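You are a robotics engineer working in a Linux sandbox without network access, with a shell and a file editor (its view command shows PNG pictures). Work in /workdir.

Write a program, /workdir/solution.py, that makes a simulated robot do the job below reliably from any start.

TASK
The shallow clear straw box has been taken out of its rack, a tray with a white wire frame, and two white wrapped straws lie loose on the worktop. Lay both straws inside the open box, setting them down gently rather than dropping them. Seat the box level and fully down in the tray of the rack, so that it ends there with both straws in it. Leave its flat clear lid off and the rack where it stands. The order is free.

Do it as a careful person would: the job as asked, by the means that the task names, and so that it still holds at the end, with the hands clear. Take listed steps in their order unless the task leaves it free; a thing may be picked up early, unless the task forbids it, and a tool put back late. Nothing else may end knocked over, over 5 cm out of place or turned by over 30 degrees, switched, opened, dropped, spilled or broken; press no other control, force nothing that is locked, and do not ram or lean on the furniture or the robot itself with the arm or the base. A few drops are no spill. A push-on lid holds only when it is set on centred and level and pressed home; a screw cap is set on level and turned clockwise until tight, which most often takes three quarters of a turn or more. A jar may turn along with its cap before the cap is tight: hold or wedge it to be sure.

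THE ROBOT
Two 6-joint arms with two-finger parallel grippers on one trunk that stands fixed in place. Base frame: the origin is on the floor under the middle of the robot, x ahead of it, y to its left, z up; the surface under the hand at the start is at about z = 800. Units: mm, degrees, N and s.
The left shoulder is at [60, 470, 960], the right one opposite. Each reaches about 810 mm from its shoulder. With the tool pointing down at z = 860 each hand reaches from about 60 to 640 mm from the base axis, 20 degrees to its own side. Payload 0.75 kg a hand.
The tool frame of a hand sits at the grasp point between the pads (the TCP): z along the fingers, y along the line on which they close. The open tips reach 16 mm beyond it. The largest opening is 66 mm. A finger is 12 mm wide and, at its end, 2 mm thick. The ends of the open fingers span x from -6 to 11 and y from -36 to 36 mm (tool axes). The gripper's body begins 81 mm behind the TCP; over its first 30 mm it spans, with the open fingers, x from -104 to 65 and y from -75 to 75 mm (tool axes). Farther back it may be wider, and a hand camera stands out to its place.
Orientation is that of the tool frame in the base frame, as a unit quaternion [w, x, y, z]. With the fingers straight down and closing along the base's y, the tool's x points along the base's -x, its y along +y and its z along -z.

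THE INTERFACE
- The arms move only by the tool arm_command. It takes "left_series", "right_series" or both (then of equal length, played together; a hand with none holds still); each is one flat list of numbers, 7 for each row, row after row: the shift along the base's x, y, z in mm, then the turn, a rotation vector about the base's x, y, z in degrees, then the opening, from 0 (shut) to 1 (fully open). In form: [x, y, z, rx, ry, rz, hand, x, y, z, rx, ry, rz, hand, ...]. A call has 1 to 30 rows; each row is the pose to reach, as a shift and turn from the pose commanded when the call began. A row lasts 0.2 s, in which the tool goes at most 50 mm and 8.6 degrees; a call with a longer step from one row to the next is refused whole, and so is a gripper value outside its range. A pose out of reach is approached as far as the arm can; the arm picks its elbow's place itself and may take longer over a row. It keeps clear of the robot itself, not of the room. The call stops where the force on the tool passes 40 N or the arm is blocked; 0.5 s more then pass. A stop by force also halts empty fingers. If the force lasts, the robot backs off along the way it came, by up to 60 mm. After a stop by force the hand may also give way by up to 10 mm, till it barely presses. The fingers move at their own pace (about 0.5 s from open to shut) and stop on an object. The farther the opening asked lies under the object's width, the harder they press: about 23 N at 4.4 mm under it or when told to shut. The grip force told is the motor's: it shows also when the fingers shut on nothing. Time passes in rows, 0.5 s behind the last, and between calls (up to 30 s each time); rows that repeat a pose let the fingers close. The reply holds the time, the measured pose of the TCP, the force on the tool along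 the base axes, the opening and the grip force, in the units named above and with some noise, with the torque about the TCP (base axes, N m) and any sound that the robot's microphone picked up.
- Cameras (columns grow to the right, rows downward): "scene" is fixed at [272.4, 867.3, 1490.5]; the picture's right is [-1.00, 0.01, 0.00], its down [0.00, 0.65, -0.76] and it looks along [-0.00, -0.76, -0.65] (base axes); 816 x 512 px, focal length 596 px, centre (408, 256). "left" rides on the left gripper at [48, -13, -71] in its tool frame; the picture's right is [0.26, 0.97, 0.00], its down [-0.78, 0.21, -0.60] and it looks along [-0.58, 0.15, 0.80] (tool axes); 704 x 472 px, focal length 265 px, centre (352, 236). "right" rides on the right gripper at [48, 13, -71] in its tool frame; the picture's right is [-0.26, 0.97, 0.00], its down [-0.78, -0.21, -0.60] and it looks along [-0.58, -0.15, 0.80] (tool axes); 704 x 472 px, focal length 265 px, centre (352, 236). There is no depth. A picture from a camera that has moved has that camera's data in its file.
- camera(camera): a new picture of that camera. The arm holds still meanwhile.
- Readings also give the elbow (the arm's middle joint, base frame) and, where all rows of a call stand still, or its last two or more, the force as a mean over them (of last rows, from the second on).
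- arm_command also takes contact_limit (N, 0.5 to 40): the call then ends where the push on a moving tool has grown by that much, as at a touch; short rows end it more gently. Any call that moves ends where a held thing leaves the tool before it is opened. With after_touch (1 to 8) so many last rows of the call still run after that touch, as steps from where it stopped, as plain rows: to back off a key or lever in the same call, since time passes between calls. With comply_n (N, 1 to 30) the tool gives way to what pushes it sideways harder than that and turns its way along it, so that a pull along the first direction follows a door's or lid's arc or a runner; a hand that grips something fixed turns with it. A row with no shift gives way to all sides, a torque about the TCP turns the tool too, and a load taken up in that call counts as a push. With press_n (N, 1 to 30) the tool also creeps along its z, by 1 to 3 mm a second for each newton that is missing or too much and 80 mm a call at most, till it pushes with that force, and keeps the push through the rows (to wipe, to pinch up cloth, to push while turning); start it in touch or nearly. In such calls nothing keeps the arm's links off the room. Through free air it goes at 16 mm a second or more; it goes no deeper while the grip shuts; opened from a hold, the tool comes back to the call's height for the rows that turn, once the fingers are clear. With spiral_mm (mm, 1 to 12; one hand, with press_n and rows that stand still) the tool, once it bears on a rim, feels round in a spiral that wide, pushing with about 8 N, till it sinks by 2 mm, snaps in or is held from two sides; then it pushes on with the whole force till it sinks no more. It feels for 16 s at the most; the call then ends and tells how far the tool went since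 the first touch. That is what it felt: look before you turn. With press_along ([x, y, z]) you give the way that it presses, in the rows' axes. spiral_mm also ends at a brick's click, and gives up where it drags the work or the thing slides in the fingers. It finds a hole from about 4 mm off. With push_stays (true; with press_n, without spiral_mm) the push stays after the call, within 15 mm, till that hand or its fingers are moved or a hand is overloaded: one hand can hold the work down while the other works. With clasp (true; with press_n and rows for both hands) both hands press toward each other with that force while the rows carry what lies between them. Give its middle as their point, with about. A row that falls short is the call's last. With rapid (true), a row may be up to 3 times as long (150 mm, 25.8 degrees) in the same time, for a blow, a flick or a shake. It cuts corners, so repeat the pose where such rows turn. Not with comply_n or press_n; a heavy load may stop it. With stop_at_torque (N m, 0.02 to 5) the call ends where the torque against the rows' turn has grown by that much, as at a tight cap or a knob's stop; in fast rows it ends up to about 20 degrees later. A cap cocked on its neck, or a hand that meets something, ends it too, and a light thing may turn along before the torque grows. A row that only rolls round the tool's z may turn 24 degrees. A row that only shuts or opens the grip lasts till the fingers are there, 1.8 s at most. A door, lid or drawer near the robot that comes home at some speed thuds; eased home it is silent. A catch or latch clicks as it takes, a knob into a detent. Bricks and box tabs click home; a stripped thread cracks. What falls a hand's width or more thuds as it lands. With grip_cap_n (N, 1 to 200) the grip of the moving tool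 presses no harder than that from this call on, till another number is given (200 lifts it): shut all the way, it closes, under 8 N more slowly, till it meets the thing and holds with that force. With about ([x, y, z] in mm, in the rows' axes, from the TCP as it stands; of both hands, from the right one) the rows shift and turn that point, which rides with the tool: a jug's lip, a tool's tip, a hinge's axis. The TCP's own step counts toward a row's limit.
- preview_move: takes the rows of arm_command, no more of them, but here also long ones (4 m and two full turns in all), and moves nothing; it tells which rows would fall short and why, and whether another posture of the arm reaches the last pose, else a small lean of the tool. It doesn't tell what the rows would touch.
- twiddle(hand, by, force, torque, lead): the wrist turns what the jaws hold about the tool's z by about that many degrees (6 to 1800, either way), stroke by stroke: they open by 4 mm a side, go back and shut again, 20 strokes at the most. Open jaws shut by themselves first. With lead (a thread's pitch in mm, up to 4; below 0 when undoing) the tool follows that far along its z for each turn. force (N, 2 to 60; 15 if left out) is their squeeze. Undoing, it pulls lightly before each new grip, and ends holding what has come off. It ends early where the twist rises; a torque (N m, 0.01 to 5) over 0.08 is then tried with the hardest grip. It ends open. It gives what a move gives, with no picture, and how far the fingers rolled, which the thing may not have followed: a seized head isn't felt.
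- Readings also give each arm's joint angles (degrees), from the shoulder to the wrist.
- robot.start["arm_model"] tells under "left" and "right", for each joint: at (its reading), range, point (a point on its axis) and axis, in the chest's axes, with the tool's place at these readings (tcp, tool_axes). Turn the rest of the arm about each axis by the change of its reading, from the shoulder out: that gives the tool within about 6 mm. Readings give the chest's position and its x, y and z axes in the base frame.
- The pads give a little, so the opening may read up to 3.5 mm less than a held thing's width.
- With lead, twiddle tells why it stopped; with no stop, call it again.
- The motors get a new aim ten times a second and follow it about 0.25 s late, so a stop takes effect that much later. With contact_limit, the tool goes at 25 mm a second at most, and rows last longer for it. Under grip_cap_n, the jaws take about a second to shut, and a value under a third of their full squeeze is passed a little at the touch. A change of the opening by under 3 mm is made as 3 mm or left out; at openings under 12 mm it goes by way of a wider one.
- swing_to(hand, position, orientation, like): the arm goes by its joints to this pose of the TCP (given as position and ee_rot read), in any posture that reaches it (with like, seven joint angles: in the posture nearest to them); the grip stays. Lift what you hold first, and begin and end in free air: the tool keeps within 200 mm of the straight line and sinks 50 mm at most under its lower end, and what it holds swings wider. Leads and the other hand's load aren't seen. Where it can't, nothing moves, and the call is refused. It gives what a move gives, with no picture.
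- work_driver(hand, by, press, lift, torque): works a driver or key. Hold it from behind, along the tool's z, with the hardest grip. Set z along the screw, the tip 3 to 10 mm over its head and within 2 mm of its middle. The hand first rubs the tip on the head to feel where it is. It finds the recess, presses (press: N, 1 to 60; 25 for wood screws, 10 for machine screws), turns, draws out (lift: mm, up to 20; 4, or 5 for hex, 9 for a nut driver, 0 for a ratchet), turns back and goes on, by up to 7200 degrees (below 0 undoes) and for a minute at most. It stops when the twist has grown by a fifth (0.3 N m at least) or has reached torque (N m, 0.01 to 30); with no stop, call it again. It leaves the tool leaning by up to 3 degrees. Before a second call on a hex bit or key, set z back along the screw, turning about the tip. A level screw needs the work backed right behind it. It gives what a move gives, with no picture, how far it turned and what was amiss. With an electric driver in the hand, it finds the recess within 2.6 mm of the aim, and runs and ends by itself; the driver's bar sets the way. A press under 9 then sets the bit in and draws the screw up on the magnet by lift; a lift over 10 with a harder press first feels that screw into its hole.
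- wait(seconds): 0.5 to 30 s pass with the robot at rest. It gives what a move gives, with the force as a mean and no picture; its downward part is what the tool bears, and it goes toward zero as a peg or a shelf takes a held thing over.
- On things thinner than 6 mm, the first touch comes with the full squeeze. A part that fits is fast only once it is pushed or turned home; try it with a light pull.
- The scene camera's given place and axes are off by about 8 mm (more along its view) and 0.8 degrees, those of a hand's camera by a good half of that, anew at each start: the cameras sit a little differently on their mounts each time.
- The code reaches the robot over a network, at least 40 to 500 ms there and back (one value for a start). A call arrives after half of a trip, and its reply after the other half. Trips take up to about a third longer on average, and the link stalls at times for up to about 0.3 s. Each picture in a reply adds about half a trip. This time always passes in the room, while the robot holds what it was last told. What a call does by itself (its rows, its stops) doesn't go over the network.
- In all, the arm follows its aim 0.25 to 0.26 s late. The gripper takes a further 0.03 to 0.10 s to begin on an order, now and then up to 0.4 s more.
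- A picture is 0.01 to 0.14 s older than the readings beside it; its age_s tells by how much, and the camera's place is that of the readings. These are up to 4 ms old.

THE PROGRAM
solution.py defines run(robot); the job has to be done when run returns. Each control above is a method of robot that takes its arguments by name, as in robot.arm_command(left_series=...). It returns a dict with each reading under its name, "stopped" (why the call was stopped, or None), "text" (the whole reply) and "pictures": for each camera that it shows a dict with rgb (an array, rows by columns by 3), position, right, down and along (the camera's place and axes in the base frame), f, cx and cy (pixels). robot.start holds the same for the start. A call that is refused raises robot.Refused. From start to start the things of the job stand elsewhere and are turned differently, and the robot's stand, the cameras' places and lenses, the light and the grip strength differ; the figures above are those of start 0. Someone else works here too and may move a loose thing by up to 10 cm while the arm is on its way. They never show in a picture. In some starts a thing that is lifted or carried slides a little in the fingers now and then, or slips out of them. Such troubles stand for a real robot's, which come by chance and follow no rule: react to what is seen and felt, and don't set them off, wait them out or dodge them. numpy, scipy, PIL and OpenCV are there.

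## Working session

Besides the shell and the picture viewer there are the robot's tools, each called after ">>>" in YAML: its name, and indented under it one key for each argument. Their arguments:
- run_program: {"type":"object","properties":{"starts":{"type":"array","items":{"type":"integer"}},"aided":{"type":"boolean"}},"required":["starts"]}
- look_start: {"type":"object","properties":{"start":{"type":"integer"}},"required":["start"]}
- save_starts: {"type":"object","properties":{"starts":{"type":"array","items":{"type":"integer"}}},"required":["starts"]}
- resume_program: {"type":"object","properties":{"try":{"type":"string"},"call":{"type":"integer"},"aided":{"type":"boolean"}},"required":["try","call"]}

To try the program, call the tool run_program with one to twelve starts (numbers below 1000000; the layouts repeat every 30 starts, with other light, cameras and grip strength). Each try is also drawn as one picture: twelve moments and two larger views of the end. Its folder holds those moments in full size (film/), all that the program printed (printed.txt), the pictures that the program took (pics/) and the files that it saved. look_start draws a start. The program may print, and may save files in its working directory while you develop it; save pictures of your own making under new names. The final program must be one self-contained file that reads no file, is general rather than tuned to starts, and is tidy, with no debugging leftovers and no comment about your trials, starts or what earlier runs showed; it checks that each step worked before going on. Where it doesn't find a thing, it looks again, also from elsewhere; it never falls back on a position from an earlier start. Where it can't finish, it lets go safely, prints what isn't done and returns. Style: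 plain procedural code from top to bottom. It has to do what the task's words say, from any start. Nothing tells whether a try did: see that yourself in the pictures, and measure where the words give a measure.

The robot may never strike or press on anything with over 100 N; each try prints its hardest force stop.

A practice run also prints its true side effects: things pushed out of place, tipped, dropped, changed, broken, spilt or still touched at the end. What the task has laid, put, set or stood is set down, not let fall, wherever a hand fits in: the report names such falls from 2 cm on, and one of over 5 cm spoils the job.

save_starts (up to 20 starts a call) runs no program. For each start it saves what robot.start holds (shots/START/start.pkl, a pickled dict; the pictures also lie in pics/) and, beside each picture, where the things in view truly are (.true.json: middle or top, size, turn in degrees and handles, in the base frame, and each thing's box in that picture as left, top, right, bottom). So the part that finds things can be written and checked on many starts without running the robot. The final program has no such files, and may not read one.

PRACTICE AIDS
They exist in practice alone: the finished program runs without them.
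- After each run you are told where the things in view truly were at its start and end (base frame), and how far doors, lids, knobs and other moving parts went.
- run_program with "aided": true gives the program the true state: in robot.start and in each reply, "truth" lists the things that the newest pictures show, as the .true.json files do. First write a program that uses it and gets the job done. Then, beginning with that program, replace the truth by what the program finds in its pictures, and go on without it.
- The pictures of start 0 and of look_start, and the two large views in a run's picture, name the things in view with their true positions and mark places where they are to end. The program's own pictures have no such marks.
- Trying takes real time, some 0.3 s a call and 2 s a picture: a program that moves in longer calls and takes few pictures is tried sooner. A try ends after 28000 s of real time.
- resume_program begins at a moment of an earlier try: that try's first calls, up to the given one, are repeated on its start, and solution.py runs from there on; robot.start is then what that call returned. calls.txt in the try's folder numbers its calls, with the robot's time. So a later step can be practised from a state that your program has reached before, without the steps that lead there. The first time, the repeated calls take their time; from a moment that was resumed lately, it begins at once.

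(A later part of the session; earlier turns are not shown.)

```bash
cd /workdir && cat src/c_plan.py src/d_move.py
```

```text
# ---------------------------------------------------------------- room to move

def beads(a, b, spacing):
    return np.linspace(a, b, int(norm(np.subtract(b, a)) / spacing) + 2)


def rim_beads(hx, hy, z):
    ends = np.array([(hx, hy - 12, z), (hx - 12, hy, z), (12 - hx, hy, z), (-hx, hy - 12, z)])
    ends = np.vstack([ends, ends * [-1, -1, 1]])
    return np.vstack([beads(a, b, 12)[:-1] for a, b in zip(ends, np.roll(ends, -1, 0))])


def obstacles(s, hand, load):
    """What a hand has to miss, as rows of: a ball's middle, its radius and the gap that counts as ample."""
    other = HANDS[1 - HANDS.index(hand)]
    frames = links(other, joints(other, place(s, other)))
    groups = [(carry(frames[link], corners(low, high) if link == 2 else beads(low, high, 50)), radius + 5, 35)
              for link, low, high, radius in arm_shapes(OPEN)]
    balls = {"rack": [(np.vstack([beads(a, b, 14) for a, b in WIRES]), 5, 22), (rim_beads(77, 100, 17), 2, 4)],
             "box": [(rim_beads(58.6, 87.7, 38), 2, 8)], "straw": [(beads((0, -75, 3), (0, 75, 3), 12), -20, 30)]}
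    for name in s.known:
        if name != load and (load is None or s.held.get(name) != load) and s.held.get(name) != hand:
            groups += [(carry(place(s, name), points), radius, ample) for points, radius, ample in balls[kind(name)]]
    return np.vstack([np.c_[np.unique(points, axis=0), [(radius, ample)] * len(np.unique(points, axis=0))]
                      for points, radius, ample in groups]).astype(np.float32)


def room(s, hand, way, opening, load=None, grip=None):
    """How freely a hand stands at each pose, from 1 (ample room) through 0 (touching, or at a joint's limit)
    to less. A load is no obstacle to it; given the load's frame in the hand, grip, it needs room as well."""
    T = frame(way)
    q = joints_for(s, hand, way)
    wrist = T[:, :3, 3] + HAND * T[:, :3, 2] - SHOULDER[hand] - s.x[AT[f"{hand} base"]]
    free = np.min([np.ones(len(q)), (600 - norm(wrist, axis=1)) / 20, (norm(wrist[:, :2], axis=1) - 90) / 40,
                   (78 - q[:, 1]) / 5, (155 - q[:, 2]) / 10, (110 - np.abs(q[:, 3])) / 20, (q[:, 4] - 15) / 15,
                   (122 - q[:, 4]) / 6, (170 - np.abs(q[:, 5])) / 10], 0)
    k = np.flatnonzero(free > -1)
    frames = list(links(hand, joints(hand, T[k])))
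    shapes = arm_shapes(opening)
    if grip is not None:
        frames.append((T @ grip)[k])
        shapes.append((3, (-50, -79, 10), (50, 79, 30), 10) if load == "box" else (3, (-3, -76, 3), (3, 76, 3), 3))
    balls = obstacles(s, hand, load)
    local = [np.moveaxis(carry(inv(F).astype(np.float32), balls[:, :3]), -1, 0).copy() for F in frames]
    for link, low, high, radius in shapes:
        out = [np.abs(p - np.float32((a + b) / 2)) - np.float32((b - a) / 2) for p, a, b in zip(local[link], low, high)]
        gap = np.sqrt(sum(np.maximum(d, 0)**2 for d in out)) + np.minimum(np.maximum(np.maximum(*out[:2]), out[2]), 0)
        free[k] = np.minimum(free[k], np.min((gap - (radius + balls[:, 3])) / balls[:, 4], 1))
        if link >= 2:
            x, y, z = np.moveaxis(carry(frames[link], corners(low, high)), -1, 0)
            clear = [np.maximum(x - 170, z - 826),                  # the robot's own platform
                     np.maximum(610 - x, z - 1060),                 # the sink and what stands beside it
                     np.max([490 - x, y + 340, z - 920], 0)]
            if link == 2 and radius:
                clear.append(z - TABLE + 5)
            if "rack" not in s.known:
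                clear.append(z - 1000)
            free[k] = np.minimum(free[k], (np.min(clear, (0, 2)) - radius) / 18)
    return free


def unwound(hand, pose):
    """Poses with the yaw counted as the wrist has to turn."""
    q, pose = joints(hand, frame(pose)), np.array(pose, float)
    pose[..., 3] += 360 * np.round((q[..., 0] - q[..., 5] - pose[..., 3]) / 360)
    return pose


def hand_pose(s, hand):
    return unwound(hand, pose_of(place(s, hand)))


def distance(a, b):
    return norm((np.asarray(a) - b) * [1, 1, 1, 1.5, 2, 2], axis=-1)


def route(s, hand, start, goal, opening, load=None, grip=None):
    """A way through three via points that keeps clear, the least room along it and its cost.
    A load stays level, low and over the worktop."""
    start, goal = unwound(hand, [start, goal])
    best = np.linspace(start, goal, 5)
    steps = np.linspace(0, 1, 13)[1:, None]
    spread = np.array([70, 70, 15, 25, 0, 0] if load else [70, 70, 70, 25, 8, 0])
    for scale, count in ((0, 1), (1.4, 200), (1, 120), (0.7, 80), (0.5, 60), (0.3, 60), (0.2, 60), (0.1, 60)):
        ways = np.repeat(best[None], count, 0)
        nudge = s.random.normal(size=(count - 1, 3, 6)) * 0.7 + s.random.normal(size=(count - 1, 1, 6))
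        ways[1:, 1:4] += scale * spread * nudge * s.random.random((count - 1, 1, 1))
        ways[:, :, 2] = np.maximum(ways[:, :, 2], min(start[2], goal[2]))
        points = (ways[:, :-1, None] + steps * np.diff(ways, axis=1)[:, :, None]).reshape(-1, 6)
        free = room(s, hand, points, opening, load, grip).reshape(count, -1)
        toll = 1 + 30 * (1 - free)**2 + 100 * (free < 0.2)
        if load:
            middle = (frame(points) @ grip)[:, :3, 3].reshape(count, -1, 3)
            toll += (middle[..., 2] - TABLE) / 25 + np.maximum(260 - middle[..., 0], 0) / 10
        costs = np.sum(toll * np.repeat(distance(ways[:, 1:], ways[:, :-1]), len(steps), 1), 1) / len(steps)
        k = costs.argmin()
        best, least = ways[k], free[k].min()
        if scale == 0 and (least > 0.95 or distance(start, goal) < 40):
            break
    return best[1:], least, costs[k]


def viewpoint(s, hand, target, range_, near):
    """A free pose, not far from near, in which the hand's camera has an open view of a point."""
    count = 1500
    way = poses(0, 0, 0, s.random.uniform(-180, 180, count), s.random.uniform(-45, 10, count), 0)
    way[::3, 3:] = near[3:]
    ranges = range_ * s.random.uniform(1, 1.7, count)
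    eye = s.mount[hand][:3, 3]
    aims = eye + ranges[:, None] * poses(0, 0, 0, 0.33, s.random.uniform(-0.25, 0.25, count), -0.93)[:, 3:]
    way[:, :3] = target - (frame(way)[:, :3, :3] @ aims[..., None])[..., 0]
    way = unwound(hand, way)
    rays = carry(frame(way), eye[None])[:, 0] - target
    rays /= norm(rays, axis=1)[:, None]
    arm = obstacles(s, hand, None)
    arm = arm[(arm[:, 4] > 30) & (arm[:, 2] > target[2] + 70), :3] - target
    miss = np.sqrt(np.maximum(np.sum(arm**2, 1) - np.maximum(rays @ arm.T, 0)**2, 0)).min(1)
    cost = (10 * (1 - room(s, hand, way, OPEN)) + np.maximum(80 - miss, 0) / 25 + 2 * ranges / range_
            + 3 * (1 - rays[:, 2]) + distance(way, near) / 250)
    return way[cost.argmin()]


# ---------------------------------------------------------------- where to take hold and where to set down

HANDLING = {"straw": SimpleNamespace(gape=30, release=22, force=7, widths=(5, 14), lift=54, hover=45, range=210),
            "box": SimpleNamespace(gape=28, release=16, force=200, widths=(0.3, 8), lift=30, hover=38, range=270)}


def holds(name):
    """The ways to take hold of a thing: its frames in the hand, and how awkward each is."""
    tilts = (0, -15, 15, -30, 30)
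    if name == "box":
        pads = [[58.7, y, 29, yaw, tilt, 0, abs(y) / 40] for y in (0, -25, 25, -50, 50) for yaw in (90, -90) for tilt in tilts]
        pads += [[x, 87.7, 29, yaw, tilt, 0, 0.6 + abs(x) / 40] for x in (0, -25, 25) for yaw in (0, 180) for tilt in tilts]
        pads = np.vstack([pads, np.array(pads) * [-1, -1, 1, 1, 1, 1, 1] + [0, 0, 0, 180, 0, 0, 0]])
        to_hand = frame([3, 0, 6, 0, 0, 0])
    else:
        pads = np.array([[0, y, abs(tilt) / 12, yaw, tilt, 0, abs(y) / 25] for y in (0, -15, 15, -30, 30)
                         for yaw in (90, -90) for tilt in tilts])
        to_hand = frame([3, 0, TIP, 0, 0, 0])
    return inv(frame(pads[:, :6]) @ to_hand), pads[:, 6] + np.abs(pads[:, 4]) / 50


def goals(s, name):
    """The frames at which a thing may be set down, and how awkward each is."""
    if name == "box":
        return place(s, "rack") @ frame([[3, 0, TRAY_FLOOR, turn, 0, 0] for turn in (0, 180)]), np.zeros(2)
    spots = np.array([[x, 0, BOX_FLOOR, skew + turn, 0, 0] for x in (0, -8, 8, -14, 14) for skew in (-20, 20) for turn in (0, 180)])
    return place(s, "box") @ frame(spots), (14 - np.abs(spots[:, 0])) / 20


def strain(s, hand, name, frames, grips):
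    """The cost of having a thing at each of these frames (rows) in each of these grips (columns), there and
    lifted, and the hand's poses for that."""
    how = HANDLING[kind(name)]
    way = unwound(hand, pose_of(frames[:, None] @ inv(grips)))
    free = np.min([room(s, hand, way.reshape(-1, 6) + [0, 0, rise, 0, 0, 0], how.release, name)
                   for rise in (0, how.lift)], 0).reshape(way.shape[:2])
    return np.where(free > 0.2, 6 * (1 - free), np.inf), way


def plans(s, name, hands, frames, costs):
    """The ways to bring a thing to one of these frames, best first: cost, hand, grip and the frame's index."""
    grips, awkward = holds(name)
    found = []
    for hand in hands:
        cost, way = strain(s, hand, name, np.concatenate([place(s, name)[None], frames]), grips)
        total = cost[0] + cost[1:] + awkward + costs[:, None] + distance(way[1:], way[0]) / 300
        total += distance(way[0], hand_pose(s, hand)) / 600
        found += [(total[k, g], hand, grips[g], k) for k, g in zip(*np.nonzero(np.isfinite(total)))]
    return sorted(found, key=lambda plan: plan[0])


def lifted(s, hand, name, T, grip):
    """The hand's pose when it holds a thing at carrying height over the frame T."""
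    T = T.copy()
    T[2, 3] = max(TABLE + HANDLING[kind(name)].lift, T[2, 3] + 15)
    return unwound(hand, pose_of(T @ inv(grip)))


def choose(s, name, hands, frames, costs):
    """The best plan whose way is clear as well, or None."""
    checked = []
    for cost, hand, grip, k in plans(s, name, hands, frames, costs)[:6]:
        if checked and min(plan[0] for plan in checked) < cost + 1:
            break
        ends = [lifted(s, hand, name, T, grip) for T in (place(s, name), frames[k])]
        _, least, toll = route(s, hand, *ends, 0, name, grip)
        if least > 0.15:
            checked.append((cost + toll / 1000, hand, grip, k))
    return min(checked, key=lambda plan: plan[0], default=None)


def stopovers(s):
    """Free spots on the worktop from which the box goes easily into the rack, and the cost of that."""
    spots = s.random.uniform([290, -250, TABLE, -90, 0, 0], [460, 300, TABLE, 90, 0, 0], (150, 6))
    rim = carry(inv(place(s, "rack")) @ frame(spots), rim_beads(60, 89, 0))
    frames = frame(spots[np.max(np.abs(rim[..., :2]) - [77, 100], 2).min(1) > 25])
    grips, awkward = holds("box")
    costs = np.full(len(frames), np.inf)
    for hand in HANDS:
        seating = strain(s, hand, "box", goals(s, "box")[0], grips)[0].min(0) + awkward
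        good = np.argsort(seating)[:20]
        costs = np.minimum(costs, np.min(strain(s, hand, "box", frames, grips[good])[0] + seating[good], 1))
    good = np.argsort(costs)[:30]
    return frames[good], costs[good]


# ---------------------------------------------------------------- moving

def friction(q):
    """How far each joint's command has to lead before the joint follows."""
    reach = UPPER_ARM * np.sin(np.radians(q[1])) + FOREARM * np.sin(np.radians(q[1] + q[2]))
    return np.array([0.16, 0.1 + 0.0025 * reach, 0.5, 0.15, 0.3, 0.2])


def send(s, hand, commands, opening, **options):
    """Play joint commands as rows of arm_command, and take in the readings."""
    chain = [s.command[hand]]
    for q in commands:
        step = inv(links(hand, chain[-1])[2]) @ links(hand, q)[2]
        parts = max(norm(step[:3, 3]) / 45, np.degrees(Rotation.from_matrix(step[:3, :3]).magnitude()) / 7.8)
        chain += list(np.linspace(chain[-1], q, int(parts) + 2)[1:])
    s.opening[hand] = opening
    for first in range(1, len(chain), 30):
        T = links(hand, np.array(chain[first - 1:first + 30]))[2]
        turns = Rotation.from_matrix(T[1:, :3, :3] @ T[0, :3, :3].T).as_rotvec(degrees=True)
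        rows = np.c_[T[1:, :3, 3] - T[0, :3, 3], turns, np.full(len(turns), opening / OPEN)]
        s.reply = s.robot.arm_command(**{f"{hand}_series": rows.ravel().tolist()}, **options)
        s.command[hand] = chain[first - 1 + len(rows)]
        for arm in HANDS:
            q, part = joints(arm, read_frame(s.reply, arm)), AT[f"{arm} wobble"]
            kept = np.exp(-norm((q - s.q[arm]) / [40, 40, 40, 80, 80, 160]))
            s.q[arm] = q
            s.x[part] *= kept
            s.P[part] *= kept
            s.P[:, part] *= kept
            doubt(s, f"{arm} wobble", WOBBLE * np.sqrt(1 - kept**2))
        if s.reply["stopped"]:
            s.command[hand] = s.q[hand] + s.sag[hand]
            raise Setback(f"the {hand} arm was stopped: {s.reply['stopped']}")


def move(s, hand, way, pace=22.0, touching=False):
    """Move a hand through poses, pace mm in a row. Each joint's command leads by its friction and is eased
    back at the end. After a move through free air, what is left over counts as the joint's sag."""
    way = unwound(hand, np.vstack([hand_pose(s, hand), way]))
    legs = np.diff(way, axis=0)
    marks = np.cumsum(np.r_[0, np.maximum(norm(legs[:, :3], axis=1), 3.5 * norm(legs[:, 3:], axis=1)) + 1e-6])
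    count = int(marks[-1] / pace) + 3
    steps = np.cumsum(np.min([np.ones(count), np.arange(1, count + 1) / 2, np.arange(count, 0, -1) / 3], 0))
    aims = joints_for(s, hand, np.stack([np.interp(steps / steps[-1] * marks[-1], marks, column) for column in way.T], 1))
    lead, commands = np.zeros(6), []
    for before, q in zip([s.q[hand], *aims], aims):
        lead = np.clip(lead + (q - before) / 0.2, -1, 1)
        commands.append(q + s.sag[hand] + lead * friction(q))
    send(s, hand, commands + [commands[-1]] * 2 + [aims[-1] + s.sag[hand]], s.opening[hand])
    if not touching:
        s.sag[hand] = s.command[hand] - s.q[hand]


def settle(s, hand, pose, tolerance=2.0):
    """Move to a pose close by, and correct until the hand is there."""
    for _ in range(3):
        if distance(unwound(hand, pose), hand_pose(s, hand)) > tolerance:
            move(s, hand, [pose], pace=10)


def fingers(s, hand, opening, force=200):
    send(s, hand, [s.command[hand]] * (6 if opening == 0 else 2), opening, grip_cap_n=force)


def travel(s, hand, goal, load=None):
    """Move a hand to a pose along a clear way."""
    start = hand_pose(s, hand)
    grip = frame(s.x[AT[load]]) if load else None
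    opening = s.reply[f"{hand}_opening"]
    way, least, _ = route(s, hand, start, goal, opening, load, grip)
    if least < min(0.1, room(s, hand, start[None], opening, load, grip)[0] - 0.05):
        raise Setback(f"there is no clear way for the {hand} hand")
    move(s, hand, way, pace=22 if least > 0.7 else 12)


def park(s, hand):
    """Take a hand out of the way, to where its camera overlooks the worktop."""
    side = 1 if hand == "left" else -1
    pose = np.array([230, 400 * side, 1090, -55 * side, -15, 0])
    if distance(pose, hand_pose(s, hand)) > 30:
        travel(s, hand, pose)
    if s.opening[hand] < OPEN:
        fingers(s, hand, OPEN)


def rise(s, hand, height):
    """Lift a hand straight up, or as near to that as there is room for."""
    start = hand_pose(s, hand)
    ends = start + [[x, y, z, 0, 0, 0] for z in (height, 0.7 * height) for x in (0, -8, 8) for y in (0, -8, 8)]
    free = room(s, hand, ends, s.reply[f"{hand}_opening"])
    move(s, hand, [ends[np.argmax(np.minimum(free, 0.5))]], pace=10)
```

```bash
cd /workdir && cat src/e_job.py dev/hooks.py dev/build.sh dev/gl.py dev/lk.py; ls dev runs
```

```text
# ---------------------------------------------------------------- the job

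def inside(s, straw):
    """Whether a straw lies in the box, all of it under the rim."""
    ends = carry(frame(within(s, straw, "box")), np.array([[0, -76, 0], [0, 76, 0]]))
    return bool(np.all(np.abs(ends) < [60, 89, 22]))


def seated(s):
    """Whether the box stands level on the tray's floor."""
    feet = carry(frame(within(s, "box", "rack")), corners((-55, -84, 0), (55, 84, 0)))
    return bool(np.all(np.abs(feet - [0, 0, TRAY_FLOOR]) < [72, 94, 6]))


def sort_straws(s):
    """Straws that lie in the box go where the box goes."""
    for straw in STRAWS:
        if {straw, "box"} <= s.known and s.held.get(straw) not in HANDS:
            hold(s, straw, "box" if inside(s, straw) else None)


def inspect(s, name, hand=None, near=None):
    """Look closely at where a thing is believed to be, with the hand that gets the nearer view."""
    target = place(s, name)[:3, 3] + [0, 0, 20]
    range_ = 330 if name == "rack" else HANDLING[kind(name)].range
    hand = hand or min(HANDS, key=lambda arm: norm(SHOULDER[arm] - target))
    travel(s, hand, viewpoint(s, hand, target, range_, hand_pose(s, hand) if near is None else near))
    if s.opening[hand] < OPEN:
        fingers(s, hand, OPEN)
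    seen = look(s, [hand, "scene"], hunt=[name])
    sort_straws(s)
    return name in seen


def survey(s, names):
    """Find these things, from the parked hands and then from along the worktop."""
    for hand in HANDS:
        park(s, hand)
    missing = set(names) - look(s, ["scene", *HANDS], hunt=names)
    for hand, x, y in (("left", 400, 250), ("left", 400, 50), ("right", 380, -180), ("left", 330, 380), ("left", 480, 180)):
        if missing:
            s.known -= missing - {"rack"}
            travel(s, hand, viewpoint(s, hand, np.array([x, y, TABLE]), 300, hand_pose(s, hand)))
            missing -= look(s, ["scene", hand], hunt=missing)
            park(s, hand)
    sort_straws(s)
    if missing:
        raise Setback("not found: " + ", ".join(sorted(missing)))


def gripped(s, hand, name):
    narrow, wide = HANDLING[kind(name)].widths
    return narrow < s.reply[f"{hand}_opening"] < wide


def pick_up(s, name, hand, grip):
    """Take a thing in this grip, after a close look at it, and lift it."""
    how = HANDLING[kind(name)]
    up = np.array([0, 0, how.hover, 0, 0, 0])
    planned = pose_of(place(s, name) @ inv(grip))
    if not inspect(s, name, hand, unwound(hand, planned + up)):
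        raise Setback(f"the {name} is not to be seen")
    for _ in range(2):
        pose = unwound(hand, pose_of(place(s, name) @ inv(grip)))
        if distance(pose, unwound(hand, planned)) > 25:
            return False
        travel(s, hand, pose + up)
        look(s, [hand, "scene"], hunt=[name])
        if distance(unwound(hand, pose_of(place(s, name) @ inv(grip))), pose) < 8:
            break
    else:
        return False
    pose = unwound(hand, pose_of(place(s, name) @ inv(grip)))
    fingers(s, hand, how.gape)
    settle(s, hand, pose + 0.6 * up)
    if name == "box":
        settle(s, hand, pose)
    else:
        move(s, hand, [pose + 0.15 * up], pace=8)
        move(s, hand, [pose], pace=4, touching=True)
        for _ in range(2):
            gap = hand_pose(s, hand)[2] - pose[2]
            if gap > 1.2:
                move(s, hand, [pose - [0, 0, gap, 0, 0, 0]], pace=4, touching=True)
    s.handled.add(name)
    fingers(s, hand, 0, how.force)
    if not gripped(s, hand, name):
        raise Setback(f"the fingers closed beside the {name}")
    taken_in(s, name, hand, grip)
    move(s, hand, [lifted(s, hand, name, place(s, name), frame(s.x[AT[name]]))], pace=8)
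    if not gripped(s, hand, name):
        raise Setback(f"the {name} slipped out of the fingers")
    return True


def taken_in(s, name, hand, grip):
    """The closing fingers have centred the thing between them and turned it in line."""
    hold(s, name, hand)
    doubt(s, name, [1, 6, 1, 4, 1.5, 1.5])
    pads = inv(grip)
    observe(s, lambda x: pose_of(frame(x[..., AT[name]]) @ pads)[..., [1, 3]], [0.7, 0.7])


def set_down(s, name, hand, spot, base):
    """Bring the held thing over a spot in the frame of base, line it up by sight and lower it until it rests."""
    how = HANDLING[kind(name)]
    helper = HANDS[1 - HANDS.index(hand)]
    cameras = [hand, "scene"]

    def above():
        return lifted(s, hand, name, place(s, base) @ spot, frame(s.x[AT[name]]))

    for attempt in range(5):
        if attempt == 0 or distance(above(), hand_pose(s, hand)) > 20:
            travel(s, hand, above(), name)
        settle(s, hand, above())
        if name == "box" and helper not in cameras:
            travel(s, helper, viewpoint(s, helper, place(s, name)[:3, 3] + [0, 0, 20], how.range, hand_pose(s, helper)))
            cameras.insert(1, helper)
        if not gripped(s, hand, name):
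            raise Setback(f"the {name} slipped out of the fingers")
        loosen(s, name, 1 if attempt == 0 else 0.3)
        look(s, cameras, hunt=[base] if attempt == 0 else [])
        if distance(above(), hand_pose(s, hand)) < 5:
            break
    pose = unwound(hand, pose_of(place(s, base) @ spot @ inv(frame(s.x[AT[name]]))))
    if room(s, hand, np.array([pose, above()]), how.release, name).min() < 0:
        raise Setback(f"there is no room to set the {name} down")
    settle(s, hand, above())
    settle(s, hand, pose + [0, 0, 10, 0, 0, 0], 3)
    move(s, hand, [pose - [0, 0, 1.5, 0, 0, 0]], pace=4, touching=True)
    let_go(s, hand)


def loosen(s, name, much):
    """Allow for a held thing's sliding and turning between the pads."""
    grip = frame(s.x[AT[name]])
    slides = np.diag([5, 0.5, 3, 0.7, 4, 2]) * much
    change = wrap(pose_of(frame(1e-3 * slides) @ grip) - s.x[AT[name]]) / 1e-3
    s.P[AT[name], AT[name]] += change.T @ change


def let_go(s, hand):
    """Open the fingers a little and lift them clear of what they held."""
    loads = [name for name in THINGS if s.held.get(name) == hand]
    for name in loads:
        hold(s, name, None)
        pose = s.x[AT[name]]
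        rest = [*pose[:2], support(s, name, pose), pose[3], 0, 0]
        s.x, s.P = reset(s.x, s.P, name, rest, [4, 4, 3, 3, 2, 2])
    fingers(s, hand, HANDLING[kind(loads[0])].release if loads else max(s.opening[hand], 20))
    if hand_pose(s, hand)[2] < TABLE + 75:
        rise(s, hand, TABLE + 80 - hand_pose(s, hand)[2])


def transfer(s, name):
    """Take a straw into the box, or the box into the tray or, failing that, to a spot from which it gets there."""
    base = "rack" if name == "box" else "box"
    frames, costs = goals(s, name)
    plan = choose(s, name, HANDS, frames, costs)
    if name == "box" and (plan is None or plan[0] > 5):
        spots, onward = stopovers(s)
        detour = choose(s, name, HANDS, spots, onward + 2)
        if detour and (plan is None or detour[0] < plan[0]):
            plan, frames = detour, spots
    if plan is None:
        raise Setback(f"there is no way to take the {name} where it belongs")
    _, hand, grip, k = plan
    spot = inv(place(s, base)) @ frames[k]
    park(s, HANDS[1 - HANDS.index(hand)])
    if pick_up(s, name, hand, grip):
        set_down(s, name, hand, spot, base)
        if not inspect(s, name, hand):
            raise Setback(f"the {name} is not where it was put")


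def still_to_do(s):
    if not set(THINGS) <= s.known:
        return list(STRAWS) + ["box"]
    return [straw for straw in STRAWS if not inside(s, straw)] + ["box"] * (not seated(s))


def recover(s):
    """Set down whatever a hand still holds, and open it."""
    for hand in HANDS:
        for name in THINGS:
            if s.held.get(name) == hand and gripped(s, hand, name):
                height = place(s, name)[2, 3] - support(s, name, place(s, name)[:2, 3])
                move(s, hand, [hand_pose(s, hand) - [0, 0, height, 0, 0, 0]], pace=5, touching=True)
        if s.opening[hand] < OPEN:
            let_go(s, hand)


def run(robot):
    s = first_belief(robot)
    for hand in HANDS:
        start = hand_pose(s, hand)
        inward = (SHOULDER[hand] - start[:3])[:2]
        move(s, hand, [start + [*(50 * inward / norm(inward)), np.clip(1080 - start[2], 0, 45), 0, 0, 0]], pace=12)
    unsure = THINGS
    for _ in range(16):
        try:
            if unsure:
                recover(s)
                survey(s, unsure)
                unsure = ()
            if not still_to_do(s):
                break
            transfer(s, still_to_do(s)[0])
        except (Setback, robot.Refused) as setback:
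            print("Setback:", setback)
            unsure = THINGS
    for hand in HANDS:
        park(s, hand)
    print("Not done: " + ", ".join(still_to_do(s)) if still_to_do(s) else "Both straws lie in the box, and the box is seated.")


# ================================================================ development hooks
import pickle, time, copy
np.set_printoptions(suppress=True, linewidth=200, precision=1)
_LOG=[];_T={'truth':{}};_OUT=open('trace.txt','w')
def _p(*a):
    print(*a,file=_OUT,flush=True)
def _wrap(name,after):
    f=globals()[name]
    def g(*a,**k):
        t=time.process_time()
        try: r=f(*a,**k)
        except Exception as e:
            _p('   !',name,repr(e)[:200]);raise
        after(r,time.process_time()-t,*a,**k);return r
    globals()[name]=g
def _state(s):
    return {k:copy.deepcopy(v) for k,v in vars(s).items() if k not in('robot','reply')}|{'reply':{k:v for k,v in s.reply.items() if k not in('pictures',)}}
def _true(name,truth,est):
    out=[]
    for t in truth or []:
        k={'wrapped straw':'straw','clear straw box':'box'}.get(t['name'],'rack' if t['name']=='cup rack' and 'top' in t else None)
        if k==kind(name):
            c=np.array(t.get('centre',t.get('top')),float);h={'straw':3,'box':20,'rack':4}[k]
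            m=carry(frame(est),np.array([[0,0,h]]))[0]
            out.append(np.r_[m-c,wrap(est[3]-t['yaw'],360 if k=='rack' else 180),t.get('tilt',0)])
    return min(out,key=lambda e:norm(e[:4])) if out else None
class _Robot:
    def __init__(self,r): self.r=r;self.start=r.start;self.Refused=r.Refused;self.pics={};self.n=0
    def camera(self,camera):
        r=self.r.camera(camera=camera);self.n+=1;self.pics[camera]=r['pictures'][camera]
        if r.get('truth'): _T['truth']=_T.get('now',[])+r['truth'];_T['now']=_T['truth']
        return r
    def arm_command(self,**k):
        self.n+=1;return self.r.arm_command(**k)
_look=look;_fit_all=fit_all;_seek=seek
def fit_all(s,views,name,first):
    r=_fit_all(s,views,name,first)
    _T.setdefault('fits',{}).setdefault(name,[]).append('%s%d'%('t' if first.score==0 else '',r.score)+('/%.1f'%r.share if first.score==0 else ''))
    return r
def look(s,cameras,hunt=()):
    before=_state(s);_T['now']=[];_T['fits']={};t=time.process_time()
    seen=_look(s,cameras,hunt)
    _p('#%d LOOK %d'%(s.robot.n,len(_LOG)),cameras,'hunt',list(hunt),'%.1fs'%(time.process_time()-t))
    for n in THINGS:
        if n in s.known:
            p=pose_of(place(s,n));e=_true(n,_T['truth'],p)
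            _p('     %-6s'%n[:6],'seen' if n in seen else '----',p,s.held.get(n,''),' '.join(_T['fits'].get(n,[])),'' if e is None else 'ERR %s'%e)
        elif n in _T['fits']: _p('     %-6s'%n[:6],'unknown',' '.join(_T['fits'][n]))
    pics={c:{k:(cv2.imencode('.png',v[...,::-1])[1] if k=='rgb' else v) for k,v in s.robot.pics[c].items()} for c in cameras}
    _LOG.append(dict(before=before,after=_state(s),pics=pics,cameras=list(cameras),hunt=list(hunt),seen=seen,truth=_T['truth'],n=s.robot.n))
    return seen
def _moved(r,t,s,hand,way,pace=22,touching=False):
    g=unwound(hand,np.array(way)[-1]);_p('#%d move'%s.robot.n,hand[0],g,'err',hand_pose(s,hand)-g,'touch' if touching else '','F',s.reply[hand+'_ft_force'],'op',s.reply[hand+'_opening'],'t',s.reply['clock'])
_wrap('move',_moved)
_wrap('fingers',lambda r,t,s,hand,opening,force=200:_p('#%d fingers'%s.robot.n,hand[0],opening,'->',s.reply[hand+'_opening'],s.reply[hand+'_grasp_force'],hand_pose(s,hand)))
_wrap('choose',lambda r,t,s,name,*a:_p('CHOOSE',name,None if r is None else ('%.1f'%r[0],r[1],pose_of(inv(r[2])),pose_of(a[1][r[3]])),'%.1fs'%t))
_wrap('route',lambda r,t,s,hand,*a:_p('   route',hand[0],'least %.2f'%r[1],'%.1fs'%t) if r[1]<.8 else None)
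_run=run
def run(robot):
    try: _run(_Robot(robot))
    finally: pickle.dump(_LOG,open('looks.pkl','wb'))
#!/bin/bash
cd /workdir
cat src/a_head.py src/b_vision.py src/c_plan.py src/d_move.py src/e_job.py > dev/clean.py
if [ "$1" = dev ]; then cat dev/clean.py dev/hooks.py > solution.py; else cp dev/clean.py solution.py; fi
python -m py_compile solution.py && wc -l solution.py
import cv2, numpy as np, time
def go(robot,ops,**k):
    return robot.arm_command(left_series=[v for op in ops for v in [0,0,0,0,0,0,op/66]],**k)
def width(robot):
    g=robot.camera(camera='left')['pictures']['left']['rgb'].astype(float).mean(2);W=[]
    for row in range(20,130,2):
        d=np.gradient(cv2.GaussianBlur(g[row:row+1],(0,0),1)[0]);o=[]
        for sg in (1,-1):
            k=330+(sg*d[330:450]).argmax();a,b,c=sg*d[k-1:k+2];o.append(k+.5*(a-c)/(a-2*b+c))
        W.append(o[1]-o[0])
    return np.median(W)
import sys,time,pickle,glob,copy; sys.path.insert(0,'/workdir/dev')
from sheet import sheet
exec(''.join(open('/workdir/src/'+f+'.py').read() for f in ('a_head','b_vision','c_plan','d_move','e_job')))
np.set_printoptions(suppress=True,linewidth=220,precision=1)
def rundir(r):
    a,_,b=str(r).partition('s'); return sorted(glob.glob('/workdir/runs/%03d_start%s'%(int(a),b or '*')))[0]
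def looks(r): return pickle.load(open(rundir(r)+'/looks.pkl','rb'))
def pics(L): return {c:{**p,'rgb':cv2.imdecode(p['rgb'],1)[...,::-1].copy()} for c,p in L['pics'].items()}
def state(L,when='before'):
    s=SimpleNamespace(**copy.deepcopy(L[when]));P=pics(L)
    s.robot=SimpleNamespace(camera=lambda camera:{'pictures':P});return s
COL={'rack':(0,200,255),'box':(0,255,0),'first straw':(255,0,0),'second straw':(255,0,255),'left':(255,255,0),'right':(255,255,0)}
def drawfit(im,s,v,n,x,col,txt='',k=1,o=(0,0)):
    e=outline(inv(camera_frame(s,v.camera,x))@place(s,n,x),EDGES[kind(n)])[0];e=e[e[...,2].min(1)>15];uv=(pixels(v,e)+.5-o)*k-.5
    for a,b in uv:
        if max(np.abs(a).max(),np.abs(b).max())>1e4: continue
        a,b=a+(b-a)*.3,a+(b-a)*.7;cv2.line(im,(a*16).astype(int),(b*16).astype(int),col,1,cv2.LINE_AA,4)
    if len(uv) and txt:cv2.putText(im,txt,uv[0,0].astype(int),0,.45,col,1,cv2.LINE_AA)
def shot(L,c,s=None,draw=True,focus=None):
    s=s or state(L,'after');p=pics(L)[c];v=make_view(s,c,p);im=p['rgb'];k,o=1,(0,0)
    if focus:
        m=pixels(v,carry(inv(camera_frame(s,c,s.x))@place(s,focus),np.array([[0,0,15.]])))[0];k=3 if c=='scene' else 2
        w,h=704//k,472//k;o=np.clip(m-[w/2,h/2],0,[im.shape[1]-w,im.shape[0]-h]).astype(int)
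        im=cv2.resize(im[o[1]:o[1]+h,o[0]:o[0]+w],None,fx=k,fy=k,interpolation=cv2.INTER_CUBIC)
    im=np.ascontiguousarray(im)
    if draw:
        for n in s.known: drawfit(im,s,v,n,s.x,COL[n],k=k,o=o)
    return im
if __name__=='__main__':
    A=sys.argv[1:];draw='-n' not in A;focus=next((a[2:] for a in A if a.startswith('-f')),None)
    focus={'1':STRAWS[0],'2':STRAWS[1]}.get(focus,focus);ims=[];lab=[]
    for a in A:
        if a[0]=='-': continue
        r,items=a.split(':');LL=looks(r)
        for it in items.split(','):
            i=int(it.rstrip('lrs'));L=LL[i]
            for c in L['cameras']:
                if it[-1].isdigit() or c[0] in it: ims.append(shot(L,c,draw=draw,focus=focus));lab.append('%s %d %s'%(r,i,c))
    sheet(ims,2 if len(ims)<7 else 3,'/workdir/dev/v.png',lab,1 if len(ims)<7 else .75)
dev:
D.pkl
build.sh
cal1.pkl
cal1.py
cal2.py
cal3.py
clean.py
e1.pkl
e2.pkl
err1.py
err2.py
err3.py
ex1.py
ex2.py
ex3.py
explore_lib.py
fing0.py
fing1.py
fing2.py
gl.py
gr1.py
hand0.py
hooks.py
kin.py
lk.py
m1.py
o.txt
o1.txt
o2.txt
sheet.py
sheet0.png
sheet1.png
sheet2.png
sheet3.png
st1.py
st2.py
tp1.py
tp2.py
tp3.py
tv1.py
tv2.py
v.png
vis0.py
vis1.py

runs:
002_start1
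004_start7
005_start7
006_start12
006_start28
006_start3
006_start6
007_start12
007_start3
007_start7
008_start15
009_start15
010_start15
011_start15
012_start15
013_start15
014_start15
015_start15
016_start15
017_start15
018_start15
019_start15
```

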